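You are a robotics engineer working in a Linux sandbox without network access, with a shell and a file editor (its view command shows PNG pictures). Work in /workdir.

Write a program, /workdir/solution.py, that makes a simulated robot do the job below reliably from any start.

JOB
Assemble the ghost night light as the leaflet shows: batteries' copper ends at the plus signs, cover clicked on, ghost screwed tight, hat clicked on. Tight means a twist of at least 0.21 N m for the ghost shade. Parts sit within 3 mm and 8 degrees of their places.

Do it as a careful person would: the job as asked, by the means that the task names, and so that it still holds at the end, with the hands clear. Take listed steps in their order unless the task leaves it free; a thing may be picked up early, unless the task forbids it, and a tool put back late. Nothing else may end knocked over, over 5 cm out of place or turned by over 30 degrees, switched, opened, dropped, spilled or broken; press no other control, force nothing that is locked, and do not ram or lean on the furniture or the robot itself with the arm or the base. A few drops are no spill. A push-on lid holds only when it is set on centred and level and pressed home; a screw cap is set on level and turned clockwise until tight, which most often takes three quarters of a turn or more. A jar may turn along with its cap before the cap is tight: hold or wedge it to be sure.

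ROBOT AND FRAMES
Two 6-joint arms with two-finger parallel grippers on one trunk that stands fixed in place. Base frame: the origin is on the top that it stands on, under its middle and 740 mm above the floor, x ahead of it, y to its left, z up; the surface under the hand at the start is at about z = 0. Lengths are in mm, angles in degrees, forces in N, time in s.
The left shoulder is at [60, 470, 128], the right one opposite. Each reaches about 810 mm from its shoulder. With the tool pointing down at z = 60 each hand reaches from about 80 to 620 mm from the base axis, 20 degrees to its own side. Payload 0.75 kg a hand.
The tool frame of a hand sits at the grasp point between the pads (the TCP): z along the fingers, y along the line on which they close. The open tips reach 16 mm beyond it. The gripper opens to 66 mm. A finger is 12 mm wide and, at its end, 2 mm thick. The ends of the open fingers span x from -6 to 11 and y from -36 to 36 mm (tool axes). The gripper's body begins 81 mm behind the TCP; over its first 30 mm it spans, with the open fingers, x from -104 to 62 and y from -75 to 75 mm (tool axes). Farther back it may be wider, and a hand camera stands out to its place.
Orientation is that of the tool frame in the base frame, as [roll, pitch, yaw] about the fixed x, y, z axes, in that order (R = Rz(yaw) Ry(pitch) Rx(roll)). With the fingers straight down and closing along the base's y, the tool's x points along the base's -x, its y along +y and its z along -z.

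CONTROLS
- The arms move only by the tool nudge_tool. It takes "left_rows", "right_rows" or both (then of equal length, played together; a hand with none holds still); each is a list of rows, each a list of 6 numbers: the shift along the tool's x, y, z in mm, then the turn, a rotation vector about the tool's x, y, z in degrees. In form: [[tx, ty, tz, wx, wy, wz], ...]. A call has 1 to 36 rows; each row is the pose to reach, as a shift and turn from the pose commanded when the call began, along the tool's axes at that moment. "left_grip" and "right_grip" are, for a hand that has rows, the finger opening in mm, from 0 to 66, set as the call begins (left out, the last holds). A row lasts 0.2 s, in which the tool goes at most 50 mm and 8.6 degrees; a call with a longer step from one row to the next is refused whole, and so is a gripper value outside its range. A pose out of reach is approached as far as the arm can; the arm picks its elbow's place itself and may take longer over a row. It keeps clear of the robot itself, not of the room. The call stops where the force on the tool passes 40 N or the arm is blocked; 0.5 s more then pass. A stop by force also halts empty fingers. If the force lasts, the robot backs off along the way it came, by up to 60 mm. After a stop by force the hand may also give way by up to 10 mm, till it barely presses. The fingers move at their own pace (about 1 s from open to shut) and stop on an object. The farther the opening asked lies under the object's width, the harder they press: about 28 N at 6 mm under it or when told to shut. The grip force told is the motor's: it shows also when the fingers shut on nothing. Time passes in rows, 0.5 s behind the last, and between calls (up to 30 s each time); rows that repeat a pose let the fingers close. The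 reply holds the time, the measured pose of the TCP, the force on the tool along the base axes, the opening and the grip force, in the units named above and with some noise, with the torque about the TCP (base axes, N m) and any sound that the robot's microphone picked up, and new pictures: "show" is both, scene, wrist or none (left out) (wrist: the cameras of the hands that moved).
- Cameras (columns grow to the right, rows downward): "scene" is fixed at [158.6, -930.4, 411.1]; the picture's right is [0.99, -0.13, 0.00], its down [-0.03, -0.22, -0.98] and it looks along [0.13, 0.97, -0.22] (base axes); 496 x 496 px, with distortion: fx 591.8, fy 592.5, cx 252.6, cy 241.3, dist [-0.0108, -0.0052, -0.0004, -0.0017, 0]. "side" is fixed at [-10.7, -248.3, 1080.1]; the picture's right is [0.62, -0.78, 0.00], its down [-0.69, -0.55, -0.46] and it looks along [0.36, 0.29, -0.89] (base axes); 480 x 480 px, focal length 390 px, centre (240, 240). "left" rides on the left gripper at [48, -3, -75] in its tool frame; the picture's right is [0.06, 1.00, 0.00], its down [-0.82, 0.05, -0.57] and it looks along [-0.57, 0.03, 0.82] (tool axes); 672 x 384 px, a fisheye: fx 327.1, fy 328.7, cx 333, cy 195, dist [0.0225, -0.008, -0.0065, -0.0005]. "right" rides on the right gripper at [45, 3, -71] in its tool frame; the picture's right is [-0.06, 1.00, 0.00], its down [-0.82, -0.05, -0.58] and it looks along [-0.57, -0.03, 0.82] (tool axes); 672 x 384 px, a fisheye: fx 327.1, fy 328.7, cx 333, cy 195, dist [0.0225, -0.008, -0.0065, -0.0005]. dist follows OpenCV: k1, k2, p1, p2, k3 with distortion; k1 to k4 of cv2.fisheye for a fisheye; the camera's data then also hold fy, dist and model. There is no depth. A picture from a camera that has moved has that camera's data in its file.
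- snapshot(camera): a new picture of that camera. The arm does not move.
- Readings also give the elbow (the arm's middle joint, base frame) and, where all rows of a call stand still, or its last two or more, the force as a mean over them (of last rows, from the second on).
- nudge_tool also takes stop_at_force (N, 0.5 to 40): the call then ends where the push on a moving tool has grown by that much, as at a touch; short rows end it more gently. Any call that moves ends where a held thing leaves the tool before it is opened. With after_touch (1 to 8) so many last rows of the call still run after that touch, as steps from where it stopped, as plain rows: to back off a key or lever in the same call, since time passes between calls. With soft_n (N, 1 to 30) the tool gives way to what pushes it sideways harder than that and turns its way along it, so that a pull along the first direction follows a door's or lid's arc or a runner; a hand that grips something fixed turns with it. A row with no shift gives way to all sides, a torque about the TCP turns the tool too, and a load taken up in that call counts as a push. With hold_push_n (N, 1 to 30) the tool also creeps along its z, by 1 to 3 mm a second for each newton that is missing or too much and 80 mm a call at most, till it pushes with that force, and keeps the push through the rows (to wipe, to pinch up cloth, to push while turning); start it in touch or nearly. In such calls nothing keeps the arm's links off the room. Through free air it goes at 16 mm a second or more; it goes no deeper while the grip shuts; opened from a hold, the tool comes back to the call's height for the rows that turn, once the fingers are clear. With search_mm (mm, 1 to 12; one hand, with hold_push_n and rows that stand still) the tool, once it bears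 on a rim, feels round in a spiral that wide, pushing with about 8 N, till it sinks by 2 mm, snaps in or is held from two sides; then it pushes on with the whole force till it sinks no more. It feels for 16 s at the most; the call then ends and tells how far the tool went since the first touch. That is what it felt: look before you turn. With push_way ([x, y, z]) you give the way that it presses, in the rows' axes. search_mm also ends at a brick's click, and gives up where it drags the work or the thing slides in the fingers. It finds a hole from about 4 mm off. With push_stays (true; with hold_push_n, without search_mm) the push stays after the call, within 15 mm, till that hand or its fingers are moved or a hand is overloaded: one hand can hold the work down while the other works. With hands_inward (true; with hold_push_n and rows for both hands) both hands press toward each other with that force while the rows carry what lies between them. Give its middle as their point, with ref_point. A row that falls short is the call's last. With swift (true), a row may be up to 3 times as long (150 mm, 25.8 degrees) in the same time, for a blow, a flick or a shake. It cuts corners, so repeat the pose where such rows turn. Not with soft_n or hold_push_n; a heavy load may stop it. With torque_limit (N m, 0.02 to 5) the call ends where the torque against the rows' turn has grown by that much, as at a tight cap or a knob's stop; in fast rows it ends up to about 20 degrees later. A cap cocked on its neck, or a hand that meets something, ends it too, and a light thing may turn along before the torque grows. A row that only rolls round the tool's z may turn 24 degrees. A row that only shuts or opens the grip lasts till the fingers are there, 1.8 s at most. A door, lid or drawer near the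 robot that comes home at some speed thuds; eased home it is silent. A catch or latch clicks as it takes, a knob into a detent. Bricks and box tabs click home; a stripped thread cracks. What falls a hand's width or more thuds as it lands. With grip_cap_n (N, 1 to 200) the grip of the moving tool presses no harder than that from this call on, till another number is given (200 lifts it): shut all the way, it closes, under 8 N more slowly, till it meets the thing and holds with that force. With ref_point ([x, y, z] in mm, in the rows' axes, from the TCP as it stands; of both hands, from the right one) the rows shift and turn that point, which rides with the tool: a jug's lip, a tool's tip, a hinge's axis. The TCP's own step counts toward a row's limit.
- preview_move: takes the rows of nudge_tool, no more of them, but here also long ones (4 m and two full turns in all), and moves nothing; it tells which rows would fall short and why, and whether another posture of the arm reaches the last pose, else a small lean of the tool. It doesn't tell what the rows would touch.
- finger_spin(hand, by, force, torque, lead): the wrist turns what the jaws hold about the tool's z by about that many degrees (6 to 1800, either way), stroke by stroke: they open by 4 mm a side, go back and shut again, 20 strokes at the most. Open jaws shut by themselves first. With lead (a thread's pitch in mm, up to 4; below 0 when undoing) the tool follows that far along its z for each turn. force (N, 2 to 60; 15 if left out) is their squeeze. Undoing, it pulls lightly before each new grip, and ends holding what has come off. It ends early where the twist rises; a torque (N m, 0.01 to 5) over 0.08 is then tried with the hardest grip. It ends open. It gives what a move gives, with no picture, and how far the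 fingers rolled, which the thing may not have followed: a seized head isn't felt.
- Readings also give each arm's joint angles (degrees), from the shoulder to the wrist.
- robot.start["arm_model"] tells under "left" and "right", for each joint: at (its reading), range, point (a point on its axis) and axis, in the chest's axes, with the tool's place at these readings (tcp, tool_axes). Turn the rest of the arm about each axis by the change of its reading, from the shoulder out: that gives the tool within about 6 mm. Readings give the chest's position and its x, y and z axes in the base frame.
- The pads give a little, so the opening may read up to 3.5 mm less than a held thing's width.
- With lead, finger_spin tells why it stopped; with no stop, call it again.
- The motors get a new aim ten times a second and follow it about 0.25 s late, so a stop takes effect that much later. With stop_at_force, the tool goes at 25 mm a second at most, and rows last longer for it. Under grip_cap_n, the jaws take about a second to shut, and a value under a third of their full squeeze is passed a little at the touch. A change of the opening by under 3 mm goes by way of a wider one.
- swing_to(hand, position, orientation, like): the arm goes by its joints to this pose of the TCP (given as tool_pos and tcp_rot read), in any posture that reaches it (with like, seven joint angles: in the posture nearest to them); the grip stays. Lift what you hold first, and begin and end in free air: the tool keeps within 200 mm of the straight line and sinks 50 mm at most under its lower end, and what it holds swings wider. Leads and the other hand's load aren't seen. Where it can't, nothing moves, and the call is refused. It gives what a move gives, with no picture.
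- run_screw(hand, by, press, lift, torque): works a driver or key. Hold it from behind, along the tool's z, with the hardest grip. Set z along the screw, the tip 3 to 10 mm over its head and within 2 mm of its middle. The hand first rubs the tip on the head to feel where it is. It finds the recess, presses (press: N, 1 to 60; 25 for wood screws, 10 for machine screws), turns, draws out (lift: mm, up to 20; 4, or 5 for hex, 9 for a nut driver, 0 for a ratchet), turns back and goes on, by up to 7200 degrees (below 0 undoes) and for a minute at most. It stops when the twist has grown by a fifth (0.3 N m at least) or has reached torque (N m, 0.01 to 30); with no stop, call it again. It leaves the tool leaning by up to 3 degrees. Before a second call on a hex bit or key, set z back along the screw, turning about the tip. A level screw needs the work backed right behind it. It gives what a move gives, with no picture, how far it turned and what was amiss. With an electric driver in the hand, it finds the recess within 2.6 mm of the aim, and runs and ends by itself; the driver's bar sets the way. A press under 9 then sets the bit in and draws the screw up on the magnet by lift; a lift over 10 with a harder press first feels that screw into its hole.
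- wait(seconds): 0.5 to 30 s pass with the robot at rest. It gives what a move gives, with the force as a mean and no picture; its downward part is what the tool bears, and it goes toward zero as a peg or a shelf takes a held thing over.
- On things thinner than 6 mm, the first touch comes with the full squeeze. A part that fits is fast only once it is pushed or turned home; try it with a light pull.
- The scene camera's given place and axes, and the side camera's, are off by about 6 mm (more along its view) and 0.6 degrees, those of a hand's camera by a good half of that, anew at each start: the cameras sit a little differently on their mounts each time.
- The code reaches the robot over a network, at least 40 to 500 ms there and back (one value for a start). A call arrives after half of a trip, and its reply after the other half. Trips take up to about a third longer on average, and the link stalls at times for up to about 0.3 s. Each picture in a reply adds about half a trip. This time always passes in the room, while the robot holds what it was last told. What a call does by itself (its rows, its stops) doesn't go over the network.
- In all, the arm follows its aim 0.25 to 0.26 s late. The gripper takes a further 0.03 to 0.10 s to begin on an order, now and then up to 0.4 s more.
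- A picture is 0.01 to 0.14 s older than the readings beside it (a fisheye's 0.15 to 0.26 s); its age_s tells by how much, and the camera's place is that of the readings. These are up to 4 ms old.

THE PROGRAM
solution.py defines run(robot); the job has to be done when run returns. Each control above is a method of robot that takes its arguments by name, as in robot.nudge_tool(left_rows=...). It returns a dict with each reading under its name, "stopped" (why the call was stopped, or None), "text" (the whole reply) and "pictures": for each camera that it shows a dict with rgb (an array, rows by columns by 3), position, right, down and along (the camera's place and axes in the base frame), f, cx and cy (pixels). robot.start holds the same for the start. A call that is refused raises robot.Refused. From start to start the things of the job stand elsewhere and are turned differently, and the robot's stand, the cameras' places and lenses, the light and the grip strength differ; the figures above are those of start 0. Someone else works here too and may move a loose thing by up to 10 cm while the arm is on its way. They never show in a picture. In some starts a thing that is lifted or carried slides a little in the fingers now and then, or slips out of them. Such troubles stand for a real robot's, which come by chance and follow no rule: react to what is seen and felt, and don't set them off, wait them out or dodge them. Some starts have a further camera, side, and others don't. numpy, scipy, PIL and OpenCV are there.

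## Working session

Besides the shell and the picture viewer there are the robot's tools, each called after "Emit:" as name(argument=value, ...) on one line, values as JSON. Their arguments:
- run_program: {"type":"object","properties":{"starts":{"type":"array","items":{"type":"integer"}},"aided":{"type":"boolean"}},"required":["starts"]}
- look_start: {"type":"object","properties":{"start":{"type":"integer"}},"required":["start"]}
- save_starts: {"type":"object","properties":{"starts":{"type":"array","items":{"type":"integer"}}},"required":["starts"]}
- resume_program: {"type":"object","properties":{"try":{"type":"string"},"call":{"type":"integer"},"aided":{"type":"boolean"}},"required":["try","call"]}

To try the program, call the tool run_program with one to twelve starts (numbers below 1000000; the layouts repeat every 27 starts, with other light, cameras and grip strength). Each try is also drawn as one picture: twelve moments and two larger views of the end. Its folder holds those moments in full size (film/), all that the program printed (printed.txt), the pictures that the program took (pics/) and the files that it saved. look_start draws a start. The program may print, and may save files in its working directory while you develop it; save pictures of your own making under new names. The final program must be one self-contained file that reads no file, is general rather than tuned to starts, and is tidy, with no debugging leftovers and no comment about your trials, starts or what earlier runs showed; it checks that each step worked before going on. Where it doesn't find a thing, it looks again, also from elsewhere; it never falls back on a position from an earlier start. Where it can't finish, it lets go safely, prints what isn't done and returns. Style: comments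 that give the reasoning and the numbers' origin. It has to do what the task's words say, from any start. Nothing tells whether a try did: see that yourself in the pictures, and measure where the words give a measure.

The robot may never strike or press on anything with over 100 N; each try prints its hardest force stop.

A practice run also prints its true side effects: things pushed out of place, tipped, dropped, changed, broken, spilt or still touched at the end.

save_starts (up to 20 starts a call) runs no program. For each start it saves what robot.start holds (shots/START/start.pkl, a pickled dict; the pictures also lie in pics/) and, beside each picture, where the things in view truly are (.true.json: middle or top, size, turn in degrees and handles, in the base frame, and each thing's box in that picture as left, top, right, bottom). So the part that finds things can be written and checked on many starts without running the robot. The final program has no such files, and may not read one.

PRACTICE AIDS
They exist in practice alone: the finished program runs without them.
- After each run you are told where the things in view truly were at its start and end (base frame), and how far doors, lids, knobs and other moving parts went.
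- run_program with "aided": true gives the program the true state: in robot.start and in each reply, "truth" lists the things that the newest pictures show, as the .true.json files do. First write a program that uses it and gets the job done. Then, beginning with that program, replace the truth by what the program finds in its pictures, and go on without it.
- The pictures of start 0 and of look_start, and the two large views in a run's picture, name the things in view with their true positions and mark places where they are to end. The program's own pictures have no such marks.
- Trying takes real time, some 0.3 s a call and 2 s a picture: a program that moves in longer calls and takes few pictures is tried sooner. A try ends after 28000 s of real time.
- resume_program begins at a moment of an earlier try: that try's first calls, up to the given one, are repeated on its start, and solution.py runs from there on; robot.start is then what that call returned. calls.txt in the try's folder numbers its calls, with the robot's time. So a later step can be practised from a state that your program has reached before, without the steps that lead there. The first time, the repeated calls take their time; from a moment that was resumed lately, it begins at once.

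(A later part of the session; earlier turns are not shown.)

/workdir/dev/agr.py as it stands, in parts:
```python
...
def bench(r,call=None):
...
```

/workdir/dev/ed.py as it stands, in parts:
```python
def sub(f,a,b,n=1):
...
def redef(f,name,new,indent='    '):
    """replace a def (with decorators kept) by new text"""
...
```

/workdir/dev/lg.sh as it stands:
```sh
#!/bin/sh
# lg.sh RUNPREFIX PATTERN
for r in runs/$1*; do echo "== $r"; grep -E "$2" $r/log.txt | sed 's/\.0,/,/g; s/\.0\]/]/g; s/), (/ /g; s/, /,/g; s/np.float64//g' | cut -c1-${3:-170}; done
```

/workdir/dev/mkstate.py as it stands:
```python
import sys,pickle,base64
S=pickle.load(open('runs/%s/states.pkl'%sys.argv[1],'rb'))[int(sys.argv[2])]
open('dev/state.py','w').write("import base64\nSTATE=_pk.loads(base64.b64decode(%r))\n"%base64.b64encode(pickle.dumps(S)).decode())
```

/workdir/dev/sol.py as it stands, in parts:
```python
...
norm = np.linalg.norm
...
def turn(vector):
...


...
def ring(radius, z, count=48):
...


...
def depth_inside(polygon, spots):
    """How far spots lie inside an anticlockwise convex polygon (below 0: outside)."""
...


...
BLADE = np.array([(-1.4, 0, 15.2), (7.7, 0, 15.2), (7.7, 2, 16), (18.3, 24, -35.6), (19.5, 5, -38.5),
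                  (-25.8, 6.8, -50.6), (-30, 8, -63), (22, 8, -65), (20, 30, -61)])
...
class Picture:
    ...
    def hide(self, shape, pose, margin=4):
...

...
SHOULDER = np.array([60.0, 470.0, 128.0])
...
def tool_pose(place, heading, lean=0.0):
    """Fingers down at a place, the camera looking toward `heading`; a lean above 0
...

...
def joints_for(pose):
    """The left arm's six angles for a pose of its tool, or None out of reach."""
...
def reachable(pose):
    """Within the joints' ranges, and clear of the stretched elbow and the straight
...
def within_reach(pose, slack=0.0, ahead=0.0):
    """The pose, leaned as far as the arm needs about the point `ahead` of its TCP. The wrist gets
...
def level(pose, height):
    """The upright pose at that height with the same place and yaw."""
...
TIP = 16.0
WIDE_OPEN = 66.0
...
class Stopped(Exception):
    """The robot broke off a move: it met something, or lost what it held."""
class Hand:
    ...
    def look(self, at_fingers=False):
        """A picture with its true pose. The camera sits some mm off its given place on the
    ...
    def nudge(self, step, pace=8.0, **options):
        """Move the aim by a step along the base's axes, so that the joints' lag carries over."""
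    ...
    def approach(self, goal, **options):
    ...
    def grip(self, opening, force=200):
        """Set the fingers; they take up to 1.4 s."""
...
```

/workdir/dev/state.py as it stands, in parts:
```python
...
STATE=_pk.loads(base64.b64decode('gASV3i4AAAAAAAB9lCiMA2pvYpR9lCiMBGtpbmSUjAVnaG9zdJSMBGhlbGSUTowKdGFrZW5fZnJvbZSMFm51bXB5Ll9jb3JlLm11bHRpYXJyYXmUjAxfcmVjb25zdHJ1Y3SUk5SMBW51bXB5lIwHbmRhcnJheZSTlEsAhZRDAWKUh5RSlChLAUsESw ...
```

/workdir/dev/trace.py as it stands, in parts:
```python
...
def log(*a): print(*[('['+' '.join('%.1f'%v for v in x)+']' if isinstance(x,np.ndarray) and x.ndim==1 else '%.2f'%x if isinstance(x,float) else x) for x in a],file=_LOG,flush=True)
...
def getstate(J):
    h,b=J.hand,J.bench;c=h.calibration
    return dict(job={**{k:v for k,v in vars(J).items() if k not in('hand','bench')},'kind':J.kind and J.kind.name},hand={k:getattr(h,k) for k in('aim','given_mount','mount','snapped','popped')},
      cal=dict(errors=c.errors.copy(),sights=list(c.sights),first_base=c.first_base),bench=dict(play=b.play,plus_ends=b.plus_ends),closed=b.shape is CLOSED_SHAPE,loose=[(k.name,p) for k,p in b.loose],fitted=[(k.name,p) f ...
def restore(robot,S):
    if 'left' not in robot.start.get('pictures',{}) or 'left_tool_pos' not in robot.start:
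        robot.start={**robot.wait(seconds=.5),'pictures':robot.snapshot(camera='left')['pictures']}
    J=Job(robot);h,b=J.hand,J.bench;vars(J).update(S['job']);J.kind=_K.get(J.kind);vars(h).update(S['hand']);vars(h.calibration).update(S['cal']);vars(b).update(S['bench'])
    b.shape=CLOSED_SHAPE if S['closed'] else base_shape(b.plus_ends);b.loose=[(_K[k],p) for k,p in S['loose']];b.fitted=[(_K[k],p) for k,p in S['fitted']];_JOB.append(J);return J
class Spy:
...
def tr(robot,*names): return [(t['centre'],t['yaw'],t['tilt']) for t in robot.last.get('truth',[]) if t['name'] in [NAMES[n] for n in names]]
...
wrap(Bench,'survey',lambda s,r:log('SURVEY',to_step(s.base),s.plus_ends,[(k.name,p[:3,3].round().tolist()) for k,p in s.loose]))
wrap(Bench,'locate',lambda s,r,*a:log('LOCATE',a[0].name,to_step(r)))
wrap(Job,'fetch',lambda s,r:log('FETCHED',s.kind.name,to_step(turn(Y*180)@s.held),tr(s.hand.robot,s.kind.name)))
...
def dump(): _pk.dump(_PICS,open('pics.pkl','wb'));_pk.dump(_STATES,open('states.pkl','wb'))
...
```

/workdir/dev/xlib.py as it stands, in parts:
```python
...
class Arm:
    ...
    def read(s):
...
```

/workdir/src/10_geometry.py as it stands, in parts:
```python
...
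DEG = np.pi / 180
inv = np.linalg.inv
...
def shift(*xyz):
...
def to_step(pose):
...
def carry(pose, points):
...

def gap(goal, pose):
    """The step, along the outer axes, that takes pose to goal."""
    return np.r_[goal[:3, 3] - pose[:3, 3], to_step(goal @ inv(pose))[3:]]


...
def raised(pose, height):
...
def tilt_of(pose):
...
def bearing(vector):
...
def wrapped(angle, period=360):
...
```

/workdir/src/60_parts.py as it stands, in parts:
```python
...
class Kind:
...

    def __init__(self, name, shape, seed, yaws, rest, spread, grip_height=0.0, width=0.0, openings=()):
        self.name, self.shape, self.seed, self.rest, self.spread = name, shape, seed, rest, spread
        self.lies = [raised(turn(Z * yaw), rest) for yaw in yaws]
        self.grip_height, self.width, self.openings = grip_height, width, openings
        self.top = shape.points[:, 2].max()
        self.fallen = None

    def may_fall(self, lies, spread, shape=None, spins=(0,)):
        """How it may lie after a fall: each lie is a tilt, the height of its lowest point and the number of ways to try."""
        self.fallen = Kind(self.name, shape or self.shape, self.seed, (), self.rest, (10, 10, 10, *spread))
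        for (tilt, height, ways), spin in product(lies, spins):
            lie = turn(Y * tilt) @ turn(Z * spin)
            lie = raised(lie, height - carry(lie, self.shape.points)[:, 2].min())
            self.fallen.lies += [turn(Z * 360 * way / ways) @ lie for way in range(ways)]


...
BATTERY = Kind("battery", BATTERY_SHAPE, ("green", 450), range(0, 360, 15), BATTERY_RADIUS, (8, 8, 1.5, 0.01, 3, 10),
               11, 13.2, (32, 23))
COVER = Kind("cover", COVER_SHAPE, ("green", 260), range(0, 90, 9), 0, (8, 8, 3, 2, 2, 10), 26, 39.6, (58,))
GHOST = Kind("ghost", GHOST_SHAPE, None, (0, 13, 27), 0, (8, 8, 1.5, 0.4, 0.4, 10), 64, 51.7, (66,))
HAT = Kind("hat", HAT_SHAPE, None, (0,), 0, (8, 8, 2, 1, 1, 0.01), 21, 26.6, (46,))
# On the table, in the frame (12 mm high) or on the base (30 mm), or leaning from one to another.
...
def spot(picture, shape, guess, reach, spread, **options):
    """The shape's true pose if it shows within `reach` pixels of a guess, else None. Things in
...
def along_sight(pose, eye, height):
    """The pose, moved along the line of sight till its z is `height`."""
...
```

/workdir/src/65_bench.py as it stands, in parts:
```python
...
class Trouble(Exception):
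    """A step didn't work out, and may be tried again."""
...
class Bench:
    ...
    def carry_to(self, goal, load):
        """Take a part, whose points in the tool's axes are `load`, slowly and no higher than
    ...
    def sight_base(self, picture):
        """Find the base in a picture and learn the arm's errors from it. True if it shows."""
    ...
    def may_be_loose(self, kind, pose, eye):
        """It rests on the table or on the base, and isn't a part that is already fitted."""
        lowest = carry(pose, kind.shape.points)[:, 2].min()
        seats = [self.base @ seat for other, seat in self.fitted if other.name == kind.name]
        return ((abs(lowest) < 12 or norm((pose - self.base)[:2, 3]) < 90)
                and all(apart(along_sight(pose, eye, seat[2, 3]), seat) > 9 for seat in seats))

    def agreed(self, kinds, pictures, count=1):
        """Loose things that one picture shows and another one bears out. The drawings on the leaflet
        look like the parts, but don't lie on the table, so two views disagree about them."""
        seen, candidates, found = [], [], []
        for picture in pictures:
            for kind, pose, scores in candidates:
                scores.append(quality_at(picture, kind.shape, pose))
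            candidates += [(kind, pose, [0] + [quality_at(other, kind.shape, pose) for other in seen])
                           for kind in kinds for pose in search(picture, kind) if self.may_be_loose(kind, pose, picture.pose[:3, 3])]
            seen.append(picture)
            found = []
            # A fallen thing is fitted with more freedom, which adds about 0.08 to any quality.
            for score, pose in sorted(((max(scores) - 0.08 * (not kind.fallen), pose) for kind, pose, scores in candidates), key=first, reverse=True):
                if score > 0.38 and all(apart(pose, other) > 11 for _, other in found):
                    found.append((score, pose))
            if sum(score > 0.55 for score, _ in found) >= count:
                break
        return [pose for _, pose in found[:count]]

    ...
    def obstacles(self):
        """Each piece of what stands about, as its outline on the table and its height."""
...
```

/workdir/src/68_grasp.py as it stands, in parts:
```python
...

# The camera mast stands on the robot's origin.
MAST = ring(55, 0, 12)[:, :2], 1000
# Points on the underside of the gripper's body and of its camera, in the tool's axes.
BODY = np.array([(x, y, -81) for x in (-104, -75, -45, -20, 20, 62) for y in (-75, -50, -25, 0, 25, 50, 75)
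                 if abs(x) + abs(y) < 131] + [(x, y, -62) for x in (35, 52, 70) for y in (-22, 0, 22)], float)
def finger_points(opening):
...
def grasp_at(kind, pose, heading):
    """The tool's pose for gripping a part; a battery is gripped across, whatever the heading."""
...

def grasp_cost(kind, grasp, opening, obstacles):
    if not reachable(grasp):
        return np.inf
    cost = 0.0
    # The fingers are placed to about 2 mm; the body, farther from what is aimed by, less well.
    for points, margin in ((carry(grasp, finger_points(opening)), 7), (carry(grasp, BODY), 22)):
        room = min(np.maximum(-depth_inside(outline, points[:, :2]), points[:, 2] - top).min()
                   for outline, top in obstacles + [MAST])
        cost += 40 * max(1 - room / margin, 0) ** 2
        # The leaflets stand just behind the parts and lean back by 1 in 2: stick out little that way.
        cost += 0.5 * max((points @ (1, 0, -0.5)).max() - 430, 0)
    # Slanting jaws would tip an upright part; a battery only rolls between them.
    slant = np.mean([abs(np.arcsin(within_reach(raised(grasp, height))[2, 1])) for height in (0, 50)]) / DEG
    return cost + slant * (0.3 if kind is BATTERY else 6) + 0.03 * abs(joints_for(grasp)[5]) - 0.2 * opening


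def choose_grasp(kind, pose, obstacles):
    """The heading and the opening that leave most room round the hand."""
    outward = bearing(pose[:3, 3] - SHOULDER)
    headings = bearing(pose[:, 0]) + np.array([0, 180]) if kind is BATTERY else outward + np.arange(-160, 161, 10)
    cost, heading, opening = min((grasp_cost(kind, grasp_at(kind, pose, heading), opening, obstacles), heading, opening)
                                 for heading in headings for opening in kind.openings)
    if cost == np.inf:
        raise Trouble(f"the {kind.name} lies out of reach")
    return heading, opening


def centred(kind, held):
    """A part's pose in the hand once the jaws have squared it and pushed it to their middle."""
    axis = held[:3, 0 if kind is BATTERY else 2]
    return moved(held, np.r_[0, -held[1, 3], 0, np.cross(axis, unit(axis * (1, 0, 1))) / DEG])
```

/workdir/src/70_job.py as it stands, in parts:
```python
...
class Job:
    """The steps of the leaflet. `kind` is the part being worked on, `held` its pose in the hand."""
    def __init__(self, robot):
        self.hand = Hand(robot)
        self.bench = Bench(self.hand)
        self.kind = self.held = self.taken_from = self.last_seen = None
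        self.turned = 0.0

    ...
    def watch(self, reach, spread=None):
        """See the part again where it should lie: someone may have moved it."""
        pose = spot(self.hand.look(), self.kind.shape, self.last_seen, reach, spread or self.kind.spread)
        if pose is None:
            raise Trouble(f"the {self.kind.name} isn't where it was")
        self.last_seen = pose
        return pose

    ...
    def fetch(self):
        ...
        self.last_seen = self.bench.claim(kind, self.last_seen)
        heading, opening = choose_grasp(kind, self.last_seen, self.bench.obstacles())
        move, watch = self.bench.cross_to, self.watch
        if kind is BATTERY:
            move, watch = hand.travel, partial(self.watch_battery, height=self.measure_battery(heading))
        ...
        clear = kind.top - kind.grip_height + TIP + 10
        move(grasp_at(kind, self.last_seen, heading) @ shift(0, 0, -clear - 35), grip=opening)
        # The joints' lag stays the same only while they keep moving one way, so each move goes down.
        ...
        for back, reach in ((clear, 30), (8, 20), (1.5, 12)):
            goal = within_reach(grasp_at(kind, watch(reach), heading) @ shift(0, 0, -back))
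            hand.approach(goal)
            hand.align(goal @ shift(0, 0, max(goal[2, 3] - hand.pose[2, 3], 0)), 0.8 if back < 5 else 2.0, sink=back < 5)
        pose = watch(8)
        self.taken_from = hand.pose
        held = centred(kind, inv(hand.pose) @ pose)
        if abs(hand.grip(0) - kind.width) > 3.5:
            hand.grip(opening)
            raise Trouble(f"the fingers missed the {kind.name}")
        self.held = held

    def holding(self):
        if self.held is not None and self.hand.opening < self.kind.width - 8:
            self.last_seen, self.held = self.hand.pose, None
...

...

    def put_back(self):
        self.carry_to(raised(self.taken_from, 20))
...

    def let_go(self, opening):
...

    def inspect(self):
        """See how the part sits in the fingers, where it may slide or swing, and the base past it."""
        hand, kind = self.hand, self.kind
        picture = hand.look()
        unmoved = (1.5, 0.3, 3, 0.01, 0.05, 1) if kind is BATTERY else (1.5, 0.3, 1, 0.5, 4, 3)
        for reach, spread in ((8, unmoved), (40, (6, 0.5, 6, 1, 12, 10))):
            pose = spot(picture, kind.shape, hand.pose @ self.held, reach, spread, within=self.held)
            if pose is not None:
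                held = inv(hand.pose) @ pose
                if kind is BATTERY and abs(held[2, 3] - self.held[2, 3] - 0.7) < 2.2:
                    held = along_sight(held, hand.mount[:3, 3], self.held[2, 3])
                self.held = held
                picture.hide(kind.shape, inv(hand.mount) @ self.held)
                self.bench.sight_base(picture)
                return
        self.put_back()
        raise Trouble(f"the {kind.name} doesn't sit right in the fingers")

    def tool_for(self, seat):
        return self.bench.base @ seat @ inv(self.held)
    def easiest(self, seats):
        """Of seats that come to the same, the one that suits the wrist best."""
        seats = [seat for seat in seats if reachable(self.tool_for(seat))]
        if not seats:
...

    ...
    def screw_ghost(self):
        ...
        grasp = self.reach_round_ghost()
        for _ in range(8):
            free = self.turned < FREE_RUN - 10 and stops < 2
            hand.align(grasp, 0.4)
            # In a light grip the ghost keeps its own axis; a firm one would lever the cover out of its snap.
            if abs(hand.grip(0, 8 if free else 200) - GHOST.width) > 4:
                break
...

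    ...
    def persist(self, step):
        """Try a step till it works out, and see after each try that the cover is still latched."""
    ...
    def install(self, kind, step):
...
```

```bash
cd /workdir && cat > /tmp/e.py <<'EOF'
from ed import *
P='src/60_parts.py';B='src/65_bench.py';G='src/68_grasp.py';J='src/70_job.py'
sub(B,'if sum(score > 0.55','if sum(score > 0.5')
redef(G,'grasp_at','''def grasp_at(kind, pose, heading, lean):
    """The tool's pose for gripping a part; a battery is gripped across, whatever the heading."""
    if kind is BATTERY:
        heading += wrapped(bearing(pose[:, 0]) - heading, 180)
    if not lean:
        # A single picture tells height to about 2 mm: less than that over the table means on it.
        pose = level(pose, pose[2, 3] if pose[2, 3] > kind.rest + 2 else kind.rest)
    grasp = within_reach(tool_pose(carry(pose, Z * kind.grip_height), heading, lean))
    return grasp @ shift(0, 0, min(lowest(grasp, BLADE) - 3, 0)) if lean else grasp
''','')
redef(G,'grasp_cost','''def crowding(points, margin, obstacles):
    room = min(np.maximum(-depth_inside(outline, points[:, :2]), points[:, 2] - top).min() for outline, top in obstacles)
    # The leaflets stand just behind the parts and lean back by 1 in 2: stick out little that way.
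    return 40 * max(1 - room / margin, 0) ** 2 + 0.5 * max((points @ (1, 0, -0.5)).max() - 430, 0)


def grasp_cost(kind, grasp, opening, obstacles):
    if not reachable(grasp):
        return np.inf
    # The fingers are placed to about 2 mm; the body, farther from what is aimed by, less well.
    cost = crowding(carry(grasp, finger_points(opening)), 7, obstacles) + crowding(carry(grasp, BODY), 22, obstacles + FIXTURES)
    # Slanting jaws would tip an upright part; a battery only rolls between them.
    slant = np.mean([abs(np.arcsin(within_reach(raised(grasp, height))[2, 1])) for height in (0, 50)]) / DEG
    return cost + slant * (0.3 if kind is BATTERY else 6) + 0.03 * abs(joints_for(grasp)[5]) - 0.2 * opening
''','')
redef(G,'choose_grasp','''def choose_grasp(kind, pose, obstacles):
    """The heading, lean and opening that leave most room round the hand. A part that
    leans or lies is taken with level jaws, as nearly from its top as may be."""
    tilt = 0 if kind is BATTERY or tilt_of(pose) < 6 else min(tilt_of(pose), 45)
    if kind is BATTERY:
        ways = [(bearing(pose[:, 0]) + half, 0) for half in (0, 180)]
    elif tilt:
        ways = [(bearing(-side * pose[:, 2]), side * tilt * share) for side in (-1, 1) for share in (1, 0.8, 0.6, 0.4, 0.2)]
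    else:
        ways = [(bearing(pose[:3, 3] - SHOULDER) + angle, 0) for angle in range(-160, 161, 10)]
    cost, *choice = min((grasp_cost(kind, grasp_at(kind, pose, heading, lean), opening, obstacles) - abs(lean), heading, lean, opening)
                        for heading, lean in ways for opening in kind.openings)
    if cost == np.inf:
        raise Trouble(f"the {kind.name} lies out of reach")
    return choice


def choose_rest(kind, held, places, obstacles):
    """The tool's pose that stands a part on the table at the roomiest of these places. With more
    than 50 degrees of lean the camera would meet the table; but the ghost drops upright by itself
    from a tilt of 35 degrees, and the hat from 65."""
    load = carry(held, kind.shape.points)
    lean = 0 if kind is BATTERY else np.clip(np.arctan2(-held[0, 2], -held[2, 2]) / DEG, -50, 50)
    poses = [within_reach(tool_pose((*place[:2], kind.grip_height), heading, lean)) for place in places for heading in range(0, 360, 20)]
    return min((raised(pose, -lowest(pose, load)) for pose in poses), key=lambda pose: tilt_of(pose @ held)
               + grasp_cost(kind, pose, kind.openings[-1], obstacles) + crowding(carry(pose, load), 25, obstacles))
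''','')
sub(G,'''# The camera mast stands on the robot's origin.
MAST = ring(55, 0, 12)[:, :2], 1000
''','''# The table, and the camera mast that stands on the robot's origin, as outline and height.
FIXTURES = [(ring(2000, 0, 4)[:, :2], 0), (ring(55, 0, 12)[:, :2], 1000)]
''')
sub('src/10_geometry.py','''def gap(goal''','''def lowest(pose, points):
    return carry(pose, points)[:, 2].min()


def gap(goal''')
sub(B,'''        lowest = carry(pose, kind.shape.points)[:, 2].min()
''','')
sub(B,'abs(lowest) < 12','abs(lowest(pose, kind.shape.points)) < 12')
sub(P,'height - carry(lie, self.shape.points)[:, 2].min())','height - lowest(lie, self.shape.points))')
sub(J,'''        pose = spot(self.hand.look(), self.kind.shape, self.last_seen, reach, spread or self.kind.spread)''','''        shape = (self.kind.fallen if tilt_of(self.last_seen) > 45 else self.kind).shape
        pose = spot(self.hand.look(), shape, self.last_seen, reach, spread or self.kind.spread)''')
sub(J,'heading, opening = choose_grasp','heading, lean, opening = choose_grasp')
sub(J,'grasp_at(kind, self.last_seen, heading)','grasp_at(kind, self.last_seen, heading, lean)')
sub(J,'grasp_at(kind, watch(reach), heading)','grasp_at(kind, watch(reach), heading, lean)')
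sub(J,'''        pose = watch(8)
        self.taken_from = hand.pose
        held = centred(kind, inv(hand.pose) @ pose)
        if abs(hand.grip(0) - kind.width) > 3.5:
            hand.grip(opening)
''','''        held = centred(kind, inv(hand.pose) @ watch(8))
        if not kind.widths[0] < hand.grip(0) < kind.widths[1]:
            self.let_go(opening)
''')
sub(J,'self.kind = self.held = self.taken_from = self.last_seen','self.kind = self.held = self.last_seen')
sub(J,'self.hand.opening < self.kind.width - 8','self.hand.opening < 4')
sub(J,'if abs(hand.grip(0, 8 if free else 200) - GHOST.width) > 4:','if not GHOST.widths[0] < hand.grip(0, 8 if free else 200) < GHOST.widths[1]:')
redef(J,'put_back','''    def set_down(self, doubt=0):
        """Stand the part where one stood at first, `doubt` mm too high. A battery's place may be on the wooden rest."""
        kind = self.kind
        places = [pose[:3, 3] for other, pose in self.bench.homes if (other is BATTERY) == (kind is BATTERY)]
        rest = raised(choose_rest(kind, self.held, places, self.bench.obstacles()), 2 + doubt + 4 * (kind is BATTERY))
        self.carry_to(raised(rest, 30))
        for height in (12, 0):
            self.hand.approach(raised(rest, height), pace=4)
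        self.let_go(WIDE_OPEN if kind is HAT else kind.openings[-1])
''')
s=open(J).read().replace('put_back()','set_down()');open(J,'w').write(s)
sub(P,'width=0.0, openings','widths=(), openings');sub(P,'self.width, self.openings = grip_height, width,','self.widths, self.openings = grip_height, widths,')
sub(P,'11, 13.2, (32','11, (11, 15), (32');sub(P,'26, 39.6,','26, (36, 43),');sub(P,'64, 51.7,','64, (46, 56),');sub(P,'21, 26.6,','21, (12, 30),')
redef(J,'inspect','''    def inspect(self):
        """See how the part sits in the fingers, where it may slide or swing, and the base past it."""
        hand, kind = self.hand, self.kind
        picture = hand.look()
        unmoved = (1.5, 0.3, 3, 0.01, 0.05, 1) if kind is BATTERY else (1.5, 0.3, 1, 0.5, 4, 3)
        slid = [(drop, 40, (6, 0.5, 6, 1, 12, 10)) for drop in np.arange(0, kind.top - kind.grip_height + TIP, 12)]
        for drop, reach, spread in [(0, 8, unmoved)] + slid:
            guess = raised(self.held, drop)
            pose = spot(picture, kind.shape, hand.pose @ guess, reach, spread, within=guess)
            if pose is not None:
                self.held = inv(hand.pose) @ pose
                if kind is BATTERY and abs(self.held[2, 3] - guess[2, 3] - 0.7) < 2.2:
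                    self.held = along_sight(self.held, hand.mount[:3, 3], guess[2, 3])
                picture.hide(kind.shape, inv(hand.mount) @ self.held)
                self.bench.sight_base(picture)
                return
        self.set_down(doubt=10)
        raise Trouble(f"the {kind.name} doesn't sit right in the fingers")
''')
sub(J,'if reachable(self.tool_for(seat))]','if reachable(self.tool_for(seat)) and tilt_of(self.tool_for(seat)) > 145]')
sub(J,'''        for _ in range(8):
            try:
                why''','''        for _ in range(10):
            try:
                why''')
T='dev/trace.py'
sub(T,"loose=[(k.name,p) for k,p in b.loose]","homes=[(k.name,p) for k,p in b.homes],loose=[(k.name,p) for k,p in b.loose]")
sub(T,"b.loose=[(_K[k],p) for k,p in S['loose']];","b.loose=[(_K[k],p) for k,p in S['loose']];b.homes=[(_K[k],p) for k,p in S['homes']];")
sub(T,"log('LOCATE',a[0].name,to_step(r))","log('LOCATE #%d'%s.hand.robot.n,a[0].name,carry(r,a[0].shape.middle),'t%.0f a%.0f'%(tilt_of(r),bearing(r[:,2])),tr(s.hand.robot,a[0].name))")
open(T,'a').write('''_cg=choose_grasp
def choose_grasp(k,p,o):
    r=_cg(k,p,o);log('GRASP',k.name,np.array(r,float),'cost',float(grasp_cost(k,grasp_at(k,p,*r[:2]),r[2],o)));return r
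_cr=choose_rest
def choose_rest(k,h,pl,o):
    r=_cr(k,h,pl,o);log('REST',k.name,r[:3,3],'tool tilt %.0f part tilt %.0f'%(180-tilt_of(r),tilt_of(r@h)),joints_for(r));return r
''')
sub('dev/mkstate.py',"S=pickle.load(open('runs/%s/states.pkl'%sys.argv[1],'rb'))[int(sys.argv[2])]","A=pickle.load(open('runs/%s/states.pkl'%sys.argv[1],'rb'));S=A[int(sys.argv[2])]\nS.setdefault('homes',next(s for s in A.values() if s['loose'])['loose'])")
EOF
./py /tmp/e.py; cat > dev/rest.py <<'EOF'
def run(robot):
    robot=Spy(robot);J=restore(robot,STATE)
    steps=[(BATTERY,J.insert_battery)]*2+[(COVER,J.close_cover),(GHOST,J.set_ghost),(HAT,J.put_hat)]
    n=len(J.bench.fitted)
    def ff():
        if not J.holding(): J.fetch()
        steps[n][1]()
    try:
        if n<5 and J.kind is steps[n][0]: J.persist(ff);n+=1
        if not globals().get('ONLY'):
            for k,s in steps[n:]:
                if k is HAT and J.turned<700: J.persist(J.screw_ghost)
                J.install(k,s)
    except Trouble as e: print('GAVE UP',e)
    finally: dump()
EOF
echo "ONLY=1" > dev/only.py; ./py dev/mkstate.py 028_start9 254; dev/build.sh dev/trace.py dev/state.py dev/rest.py dev/only.py
```

```text
(no output)
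```

Emit:
resume_program(try="028_start9", call=254, aided=true)

```text
start 9: the program ran to its end; ended at 674 s after 159 calls; force stops 0; side effects: none; picture: runs/036_start9/film.png
truly, at the start (base frame, mm): green battery middle [149.0, 31.0, 7.0], turned -82.0 degrees; green battery middle [413.0, 51.0, 7.0], turned 72.0 degrees; bulb cover middle [380.0, 339.0, 11.0], turned -84.0 degrees; ghost shade middle [187.0, 293.0, 48.0], turned -2.0 degrees; witch hat middle [260.0, 25.0, 23.0], turned -132.0 degrees; eyeball stopper middle [261.0, -359.0, 25.0], turned -90.0 degrees; potion stand middle [366.0, -297.0, 10.0], turned -90.0 degrees; pumpkin stopper middle [261.0, -315.0, 26.0], turned -90.0 degrees; leaflet middle [645.0, -297.0, 133.0], turned -90.0 degrees; oval potion bottle middle [261.0, -212.0, 35.0], turned -110.0 degrees; night light base middle [361.0, 183.0, 15.0], turned -90.0 degrees; round potion bottle middle [416.0, -132.0, 35.0], turned -70.0 degrees; six-sided potion bottle middle [261.0, -137.0, 35.0], turned -75.0 degrees; square potion bottle middle [341.0, -92.0, 35.0], turned -115.0 degrees
truly, at the end (base frame, mm): green battery middle [377.0, 183.0, 16.0], turned -90.0 degrees; green battery middle [347.0, 183.0, 17.0], turned -89.0 degrees; bulb cover middle [361.0, 183.0, 36.0], turned -90.0 degrees; ghost shade middle [361.0, 183.0, 90.0], turned -105.0 degrees; witch hat middle [260.0, 25.0, 23.0], turned -132.0 degrees; night light base middle [361.0, 183.0, 15.0], turned -90.0 degrees; eyeball stopper middle [261.0, -359.0, 25.0], turned -90.0 degrees; potion stand middle [366.0, -297.0, 10.0], turned -90.0 degrees; pumpkin stopper middle [261.0, -315.0, 26.0], turned -90.0 degrees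; square potion bottle middle [341.0, -92.0, 35.0], turned -115.0 degrees; leaflet middle [670.0, 147.0, 133.0], turned -86.0 degrees; leaflet middle [645.0, -297.0, 133.0], turned -90.0 degrees; oval potion bottle middle [261.0, -212.0, 35.0], turned -110.0 degrees; round potion bottle middle [416.0, -132.0, 35.0], turned -70.0 degrees; six-sided potion bottle middle [261.0, -137.0, 35.0], turned -75.0 degrees
```

```bash
cd /workdir && dev/lg.sh 036 'TROUBLE|GAVE|LOCATE|UNSEEN|pop|GRASP|REST|FETCHED|spot' 150
```

```text
== runs/036_start9
LOCATE #8 ghost [184.1 248.9 21.2] t91 a116 [([181,256,27],-157,95)]
GRASP ghost [-64.5 45.0 66] cost 1.00
spot 3 GHOST_SIDE [0.2 1.8 5.1 2.2 -4.5 0.3] z 28.23 m 0.81 s 1.00 
spot 4 GHOST_SIDE [0.2 0.3 1.0 3.0 -6.2 0.3] z 29.24 m 0.71 s 1.00 
spot 5 GHOST_SIDE [-0.3 1.9 3.6 0.4 -1.1 0.4] z 32.87 m 0.39 s 1.00 FAIL
TROUBLE in fetch the ghost isn't where it was
LOCATE #19 ghost [183.5 251.1 25.5] t94 a116 [([181,256,27],-157,95)]
GRASP ghost [-63.9 45.0 66] cost -0.03
spot 8 GHOST_SIDE [0.7 -0.6 1.2 -0.9 2.1 -0.2] z 31.00 m 0.74 s 1.00 
spot 9 GHOST_SIDE [-0.1 0.2 -0.3 0.9 -1.7 0.1] z 30.70 m 0.73 s 1.00 
spot 10 GHOST_SIDE [-0.1 0.9 2.4 6.6 -14.1 1.3] z 33.13 m 0.51 s 1.00 FAIL
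TROUBLE in fetch the ghost isn't where it was
LOCATE #30 ghost [184.3 250.5 26.3] t91 a115 [([181,256,27],-157,95)]
GRASP ghost [-64.5 45.0 66] cost 2.92
spot 13 GHOST_SIDE [0.0 0.2 1.1 1.0 -2.2 0.3] z 28.64 m 0.81 s 1.00 
spot 14 GHOST_SIDE [-0.1 0.5 1.4 -1.0 1.8 0.2] z 30.05 m 0.76 s 1.00 
spot 15 GHOST_SIDE [-0.5 1.9 2.2 2.8 -6.7 0.4] z 32.30 m 0.33 s 1.00 FAIL
TROUBLE in fetch the ghost isn't where it was
LOCATE #41 ghost [184.2 250.7 26.1] t91 a116 [([181,256,27],-157,95)]
GRASP ghost [-64.2 45.0 66] cost 1.50
spot 18 GHOST_SIDE [-0.3 0.0 1.9 0.3 -0.7 0.1] z 29.84 m 0.83 s 1.00 
spot 19 GHOST_SIDE [0.2 0.2 0.5 3.1 -6.7 0.2] z 30.30 m 0.71 s 1.00 
spot 20 GHOST_SIDE [-0.4 1.2 1.6 3.9 -8.9 0.6] z 31.85 m 0.39 s 1.00 FAIL
TROUBLE in fetch the ghost isn't where it was
LOCATE #51 ghost [184.0 250.9 26.1] t91 a116 [([181,256,27],-157,95)]
GRASP ghost [-64.5 45.0 66] cost 2.48
spot 23 GHOST_SIDE [0.2 -0.3 1.2 -0.2 0.4 0.2] z 29.16 m 0.79 s 1.00 
spot 24 GHOST_SIDE [0.3 0.4 -0.1 -2.1 4.3 -0] z 29.10 m 0.68 s 1.00 
spot 25 GHOST_SIDE [-0.3 1.6 3.2 8.2 -17.3 1] z 32.31 m 0.35 s 1.00 FAIL
TROUBLE in fetch the ghost isn't where it was
LOCATE #62 ghost [183.9 250.5 26.6] t91 a115 [([181,256,27],-157,95)]
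GRASP ghost [-64.5 45.0 66] cost 2.58
spot 28 GHOST_SIDE [0.5 0.5 0.8 3.0 -6.3 0.3] z 28.76 m 0.79 s 1.00 
spot 29 GHOST_SIDE [-0.1 0.7 2.2 6.5 -13.6 0.4] z 30.97 m 0.74 s 1.00 
spot 30 GHOST_SIDE [-0.3 0.6 -1.0 -5.3 9.9 0] z 29.99 m 0.60 s 1.00 
spot 31 GHOST_SIDE [-0.1 0.9 2.5 3.2 -6.9 0.4] z 32.48 m 0.32 s 0.97 FAIL
TROUBLE in fetch the ghost isn't where it was
LOCATE #76 ghost [183.6 250.5 26.5] t90 a115 [([181,256,27],-157,95)]
GRASP ghost [-64.9 45.0 66] cost 3.57
spot 34 GHOST_SIDE [0.9 0.6 1.7 2.0 -4.3 0.5] z 28.95 m 0.79 s 1.00 
spot 35 GHOST_SIDE [-0.3 0.3 1.1 1.0 -2.4 0] z 30.03 m 0.73 s 1.00 
spot 36 GHOST_SIDE [-0.6 2.8 4.3 0.1 -0.8 0.3] z 34.37 m 0.26 s 1.00 FAIL
TROUBLE in fetch the ghost isn't where it was
LOCATE #87 ghost [184.3 250.5 26.6] t90 a115 [([181,256,27],-157,95)]
GRASP ghost [-64.7 45.0 66] cost 3.66
spot 39 GHOST_SIDE [0.0 0.5 0.5 -1.5 3.0 0.3] z 28.02 m 0.81 s 1.00 
spot 40 GHOST_SIDE [0.1 0.2 1.8 -2.0 3.8 0.2] z 29.87 m 0.72 s 1.00 
spot 41 GHOST_SIDE [-0.9 2.6 3.6 -3.9 7.5 0.2] z 33.49 m 0.25 s 1.00 FAIL
TROUBLE in fetch the ghost isn't where it was
LOCATE #98 ghost [184.1 250.6 25.9] t93 a116 [([181,256,27],-157,95)]
GRASP ghost [-63.9 45.0 66] cost 0.15
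spot 44 GHOST_SIDE [0.0 -0.0 1.0 0.7 -1.4 -0.1] z 29.81 m 0.78 s 1.00 
spot 45 GHOST_SIDE [-0.2 0.5 0.4 0.1 -0.2 -0.1] z 30.20 m 0.70 s 1.00 
spot 46 GHOST_SIDE [-0.2 0.5 1.5 -2.1 3.1 -0.1] z 31.69 m 0.54 s 1.00 
spot 47 GHOST_SIDE [0.3 -0.1 -0.5 0.2 -0.7 0.2] z 31.16 m 0.62 s 1.00 
FETCHED ghost [63.7 0.0 -10.9 -116.4 -1.0 136.3] [([182,256,26],-158,95)]
REST ghost [191.1 287.1 72.5] tool tilt 50 part tilt 31 [56.6 17.9 112.4 -2.6 99.6 -2.6]
TROUBLE in set_ghost the ghost can't be brought to its place as it is held
LOCATE #125 ghost [222.7 233.5 47.1] t0 a-144 [([219,239,48],-109,0)]
GRASP ghost [-55.6 0.0 66] cost -13.20
spot 50 GHOST [-0.1 0.2 1.3 -0.1 -0.1 -1] z 0.13 m 0.85 s 1.00 
spot 51 GHOST [0.1 -0.0 -1.4 0.0 0.0 0.5] z -1.27 m 0.77 s 1.00 
spot 52 GHOST [-0.0 0.4 1.9 -0.3 -0.0 -0.4] z 0.59 m 0.77 s 1.00 
spot 53 GHOST [-0.2 0.0 -0.2 0.0 -0.1 0.1] z 0.44 m 0.67 s 1.00 
FETCHED ghost [0.1 0.0 -64.7 -0.4 -0.5 65.8] [([220,240,48],-109,0)]
spot 54 GHOST [0.0 0.3 -2.5 2.1 1.3 8.1] z 101.44 m 0.79 s 0.78 
spot 55 GHOST [-0.0 -0.0 -0.3 0.2 0.2 0.2] z 76.90 m 0.79 s 0.78 
spot 56 GHOST [0.4 -0.3 -0.0 -0.0 -0.0 0.2] z 41.99 m 0.87 s 1.00 
```

```bash
cd /workdir && cat > /tmp/e.py <<'EOF'
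from ed import *
P='src/60_parts.py';B='src/65_bench.py';G='src/68_grasp.py';J='src/70_job.py'
sub(G,'''    cost, *choice = min((grasp_cost(kind, grasp_at(kind, pose, heading, lean), opening, obstacles) - abs(lean), heading, lean, opening)
                        for heading, lean in ways for opening in kind.openings)
''','''    grasps = [(grasp_at(kind, pose, *way), way) for way in ways]
    cost, *choice = min((grasp_cost(kind, grasp, opening, obstacles) - bool(tilt) * tilt_of(inv(grasp) @ pose), *way, opening)
                        for grasp, way in grasps for opening in kind.openings)
''')
redef(G,'choose_rest','''def choose_rest(kind, held, places, obstacles):
    """The tool's pose that stands a part on the table at the roomiest of these places, as upright as
    the hand's room allows: the ghost drops upright by itself from a tilt of 35 degrees, the hat from 65."""
    load = carry(held, kind.shape.points)
    needed = 0 if kind is BATTERY else np.arctan2(-held[0, 2], -held[2, 2]) / DEG
    leans = {np.clip(needed, -most, most) for most in range(30, 80, 10)}
    poses = [within_reach(tool_pose((*place[:2], kind.grip_height), heading, lean))
             for place, heading, lean in product(places, range(0, 360, 20), leans)]
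    return min((raised(pose, -lowest(pose, load)) for pose in poses), key=lambda pose: 0.5 * tilt_of(pose @ held)
               + grasp_cost(kind, pose, kind.openings[-1], obstacles) + crowding(carry(pose, load), 25, obstacles))
''','')
sub(G,'''# The table, and the camera mast that stands on the robot's origin, as outline and height.
FIXTURES = [(ring(2000, 0, 4)[:, :2], 0)''','''# The table, with room for the arm's sag, and the camera mast on the robot's origin, as outline and height.
FIXTURES = [(ring(2000, 0, 4)[:, :2], 8)''')
redef(J,'watch','''    def watch(self, reach, spread=None, shape=None):
        """See the part again where it should lie: someone may have moved it."""
        pose = spot(self.hand.look(), shape or self.kind.shape, self.last_seen, reach, spread or self.kind.spread)
        if pose is None:
            raise Trouble(f"the {self.kind.name} isn't where it was")
        self.last_seen = pose
        return pose

    def watch_lying(self, reach):
        """From close by, a part on its side shows little more than its top, which tells nothing new."""
        if norm(carry(self.last_seen, Z * self.kind.grip_height) - self.hand.eye) < 120:
            return self.last_seen
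        return self.watch(reach, (8, 8, 8, 1, 1, 0.01), self.kind.fallen.shape)
''')
sub(J,'move, watch = self.bench.cross_to, self.watch\n','move, watch = self.bench.cross_to, self.watch_lying if tilt_of(self.last_seen) > 60 else self.watch\n')
EOF
./py /tmp/e.py; cat > dev/drop.py <<'EOF'
# drop the parts named in DROPS near the end of their first carry
_hover=Job.hover
def _h(s,seat,heights):
    if s.kind.name in DROPS:
        DROPS.remove(s.kind.name);g=np.random.default_rng(int(s.hand.reply['time']*10)+SEED)
        off=carry(turn(Z*g.uniform(0,360)),X*g.uniform(0,{'battery':55,'cover':80,'ghost':75,'hat':50}[s.kind.name]))
        s.carry_to(shift(off)@raised(s.tool_for(seat),heights[0]+g.uniform(-10,15)))
        s.hand.grip(66);s.hand.nudge((0,0,25,0,0,0));s.hand.grip(0);s.hand.look();log('DROP #%d'%s.hand.robot.n,s.kind.name,off);raise Stopped('dropped')
    _hover(s,seat,heights)
Job.hover=_h
EOF
echo "DROPS=['battery','battery','cover','ghost','hat'];SEED=0" > dev/drops.py; dev/build.sh dev/trace.py dev/y2.py dev/drop.py dev/drops.py
```

```text
(no output)
```

Emit:
run_program(starts=[22,0,3,5], aided=true)

```text
start 22: the program ran to its end; ended at 1094 s after 584 calls; force stops 9, the hardest at 47 N; side effects: none; picture: runs/037_start22/film.png
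truly, at the start (base frame, mm): green battery middle [191.0, 127.0, 7.0], turned -110.0 degrees; green battery middle [434.0, 47.0, 7.0], turned 175.0 degrees; bulb cover middle [434.0, 353.0, 11.0], turned -129.0 degrees; ghost shade middle [170.0, 240.0, 48.0], turned 18.0 degrees; witch hat middle [261.0, 193.0, 23.0], turned -55.0 degrees; square potion bottle middle [341.0, -92.0, 35.0], turned -115.0 degrees; six-sided potion bottle middle [261.0, -137.0, 35.0], turned -75.0 degrees; round potion bottle middle [416.0, -132.0, 35.0], turned -70.0 degrees; night light base middle [361.0, 183.0, 15.0], turned -90.0 degrees; oval potion bottle middle [261.0, -212.0, 35.0], turned -110.0 degrees; leaflet middle [629.0, 309.0, 133.0], turned -96.0 degrees; potion stand middle [366.0, -297.0, 10.0], turned -90.0 degrees; pumpkin stopper middle [261.0, -315.0, 26.0], turned -90.0 degrees; eyeball stopper middle [261.0, -360.0, 25.0], turned -90.0 degrees
truly, at the end (base frame, mm): green battery middle [346.0, 182.0, 17.0], turned -90.0 degrees; green battery middle [376.0, 182.0, 16.0], turned -90.0 degrees; bulb cover middle [361.0, 182.0, 36.0], turned 90.0 degrees; ghost shade middle [361.0, 182.0, 82.0], turned -27.0 degrees; witch hat middle [267.0, 292.0, 17.0], turned 105.0 degrees; night light base middle [361.0, 182.0, 15.0], turned -90.0 degrees; eyeball stopper middle [261.0, -360.0, 25.0], turned -90.0 degrees; pumpkin stopper middle [261.0, -315.0, 26.0], turned -90.0 degrees; potion stand middle [366.0, -297.0, 10.0], turned -90.0 degrees; oval potion bottle middle [261.0, -212.0, 35.0], turned -110.0 degrees; leaflet middle [629.0, 309.0, 133.0], turned -96.0 degrees; six-sided potion bottle middle [261.0, -137.0, 35.0], turned -75.0 degrees;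 round potion bottle middle [416.0, -132.0, 35.0], turned -70.0 degrees; leaflet middle [645.0, -297.0, 133.0], turned -90.0 degrees; square potion bottle middle [341.0, -92.0, 35.0], turned -115.0 degrees
GAVE UP stopped in row 2 (left hand): the force on the tool passed its limit at 41 N (the readings are from after the stop); the commanded pose is now the measured one

start 0: the program ran to its end; ended at 636 s after 421 calls; force stops 0; side effects: none; picture: runs/037_start0/film.png
truly, at the start (base frame, mm): green battery middle [469.0, 272.0, 7.0], turned 41.0 degrees; green battery middle [185.0, 245.0, 7.0], turned -142.0 degrees; bulb cover middle [315.0, 408.0, 11.0], turned 116.0 degrees; ghost shade middle [331.0, 64.0, 48.0], turned -1.0 degrees; witch hat middle [188.0, 18.0, 23.0], turned -145.0 degrees; eyeball stopper middle [211.0, -309.0, 25.0], turned -90.0 degrees; potion stand middle [316.0, -247.0, 10.0], turned -90.0 degrees; leaflet middle [595.0, -247.0, 133.0], turned -90.0 degrees; pumpkin stopper middle [211.0, -265.0, 26.0], turned -90.0 degrees; night light base middle [311.0, 233.0, 15.0], turned -90.0 degrees; leaflet middle [619.0, 257.0, 133.0], turned -89.0 degrees; oval potion bottle middle [211.0, -162.0, 35.0], turned -110.0 degrees; round potion bottle middle [366.0, -82.0, 35.0], turned -70.0 degrees
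truly, at the end (base frame, mm): green battery middle [295.0, 234.0, 17.0], turned -90.0 degrees; green battery middle [341.0, 224.0, 25.0], turned -90.0 degrees; bulb cover middle [315.0, 408.0, 11.0], turned 116.0 degrees; ghost shade middle [331.0, 64.0, 48.0], turned -1.0 degrees; witch hat middle [188.0, 18.0, 23.0], turned -145.0 degrees; night light base middle [310.0, 234.0, 15.0], turned -90.0 degrees; leaflet middle [619.0, 257.0, 133.0], turned -89.0 degrees; square potion bottle middle [291.0, -42.0, 35.0], turned -115.0 degrees; eyeball stopper middle [211.0, -309.0, 25.0], turned -90.0 degrees; potion stand middle [316.0, -247.0, 10.0], turned -90.0 degrees; leaflet middle [595.0, -247.0, 133.0], turned -90.0 degrees; round potion bottle middle [366.0, -82.0, 35.0], turned -70.0 degrees; pumpkin stopper middle [211.0, -265.0, 26.0], turned -90.0 degrees; six-sided potion bottle middle [211.0, -87.0, 35.0], turned -75.0 degrees; oval potion bottle middle [211.0, -162.0, 35.0], turned -110.0 degrees
GAVE UP the fingers missed the battery

start 3: the program ran to its end; ended at 371 s after 248 calls; force stops 6, the hardest at 55 N; side effects: none; picture: runs/037_start3/film.png
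truly, at the start (base frame, mm): green battery middle [456.0, 156.0, 7.0], turned -13.0 degrees; green battery middle [188.0, 236.0, 7.0], turned -114.0 degrees; bulb cover middle [309.0, 464.0, 11.0], turned 179.0 degrees; ghost shade middle [406.0, -14.0, 48.0], turned -78.0 degrees; witch hat middle [186.0, 158.0, 23.0], turned -143.0 degrees; eyeball stopper middle [261.0, -359.0, 25.0], turned -90.0 degrees; potion stand middle [366.0, -297.0, 10.0], turned -90.0 degrees; pumpkin stopper middle [261.0, -315.0, 26.0], turned -90.0 degrees; leaflet middle [645.0, -297.0, 133.0], turned -90.0 degrees; oval potion bottle middle [261.0, -212.0, 35.0], turned -110.0 degrees; round potion bottle middle [416.0, -132.0, 35.0], turned -70.0 degrees; night light base middle [361.0, 183.0, 15.0], turned -90.0 degrees; six-sided potion bottle middle [261.0, -137.0, 35.0], turned -75.0 degrees; square potion bottle middle [341.0, -92.0, 35.0], turned -115.0 degrees
truly, at the end (base frame, mm): green battery middle [351.0, 176.0, 19.0], turned 45.0 degrees; green battery middle [326.0, 283.0, 7.0], turned 90.0 degrees; bulb cover middle [309.0, 464.0, 11.0], turned 179.0 degrees; ghost shade middle [406.0, -14.0, 48.0], turned -78.0 degrees; witch hat middle [186.0, 158.0, 23.0], turned -143.0 degrees; night light base middle [361.0, 183.0, 15.0], turned -90.0 degrees; eyeball stopper middle [261.0, -359.0, 25.0], turned -90.0 degrees; potion stand middle [366.0, -297.0, 10.0], turned -90.0 degrees; pumpkin stopper middle [261.0, -315.0, 26.0], turned -90.0 degrees; leaflet middle [645.0, -297.0, 133.0], turned -90.0 degrees; oval potion bottle middle [261.0, -212.0, 35.0], turned -110.0 degrees; leaflet middle [663.0, 152.0, 133.0], turned -86.0 degrees; square potion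 bottle middle [341.0, -92.0, 35.0], turned -115.0 degrees; round potion bottle middle [416.0, -132.0, 35.0], turned -70.0 degrees; six-sided potion bottle middle [261.0, -137.0, 35.0], turned -75.0 degrees
GAVE UP stopped in row 2 (left hand): the force on the tool passed its limit at 45 N (the readings are from after the stop); the commanded pose is now the measured one

start 5: the program ran to its end; ended at 1405 s after 475 calls; force stops 0; side effects: none; picture: runs/037_start5/film.png
truly, at the start (base frame, mm): green battery middle [372.0, 79.0, 7.0], turned -57.0 degrees; green battery middle [174.0, 99.0, 7.0], turned 167.0 degrees; bulb cover middle [337.0, 384.0, 11.0], turned -67.0 degrees; ghost shade middle [145.0, 193.0, 48.0], turned -21.0 degrees; witch hat middle [260.0, 66.0, 23.0], turned 100.0 degrees; potion stand middle [316.0, -297.0, 10.0], turned -90.0 degrees; eyeball stopper middle [211.0, -359.0, 25.0], turned -90.0 degrees; night light base middle [311.0, 183.0, 15.0], turned -90.0 degrees; leaflet middle [595.0, -297.0, 133.0], turned -90.0 degrees; leaflet middle [576.0, 276.0, 133.0], turned -86.0 degrees; pumpkin stopper middle [211.0, -315.0, 26.0], turned -90.0 degrees; oval potion bottle middle [211.0, -212.0, 35.0], turned -110.0 degrees; round potion bottle middle [366.0, -132.0, 35.0], turned -70.0 degrees; six-sided potion bottle middle [211.0, -137.0, 35.0], turned -75.0 degrees; square potion bottle middle [291.0, -92.0, 35.0], turned -115.0 degrees
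truly, at the end (base frame, mm): green battery middle [326.0, 184.0, 17.0], turned -91.0 degrees; green battery middle [296.0, 184.0, 17.0], turned -91.0 degrees; bulb cover middle [311.0, 184.0, 36.0], turned -90.0 degrees; ghost shade middle [-50.0, 77.0, 26.0], turned 44.0 degrees; witch hat middle [260.0, 66.0, 23.0], turned 100.0 degrees; night light base middle [311.0, 184.0, 15.0], turned -90.0 degrees; potion stand middle [316.0, -297.0, 10.0], turned -90.0 degrees; eyeball stopper middle [211.0, -359.0, 25.0], turned -90.0 degrees; leaflet middle [595.0, -297.0, 133.0], turned -90.0 degrees; pumpkin stopper middle [211.0, -315.0, 26.0], turned -90.0 degrees; leaflet middle [576.0, 276.0, 133.0], turned -86.0 degrees; oval potion bottle middle [211.0, -212.0, 35.0], turned -110.0 degrees; round potion bottle middle [366.0, -132.0, 35.0], turned -70.0 degrees; six-sided potion bottle middle [211.0, -137.0, 35.0], turned -75.0 degrees; square potion bottle middle [291.0, -92.0, 35.0], turned -115.0 degrees
GAVE UP no loose ghost is to be seen
```

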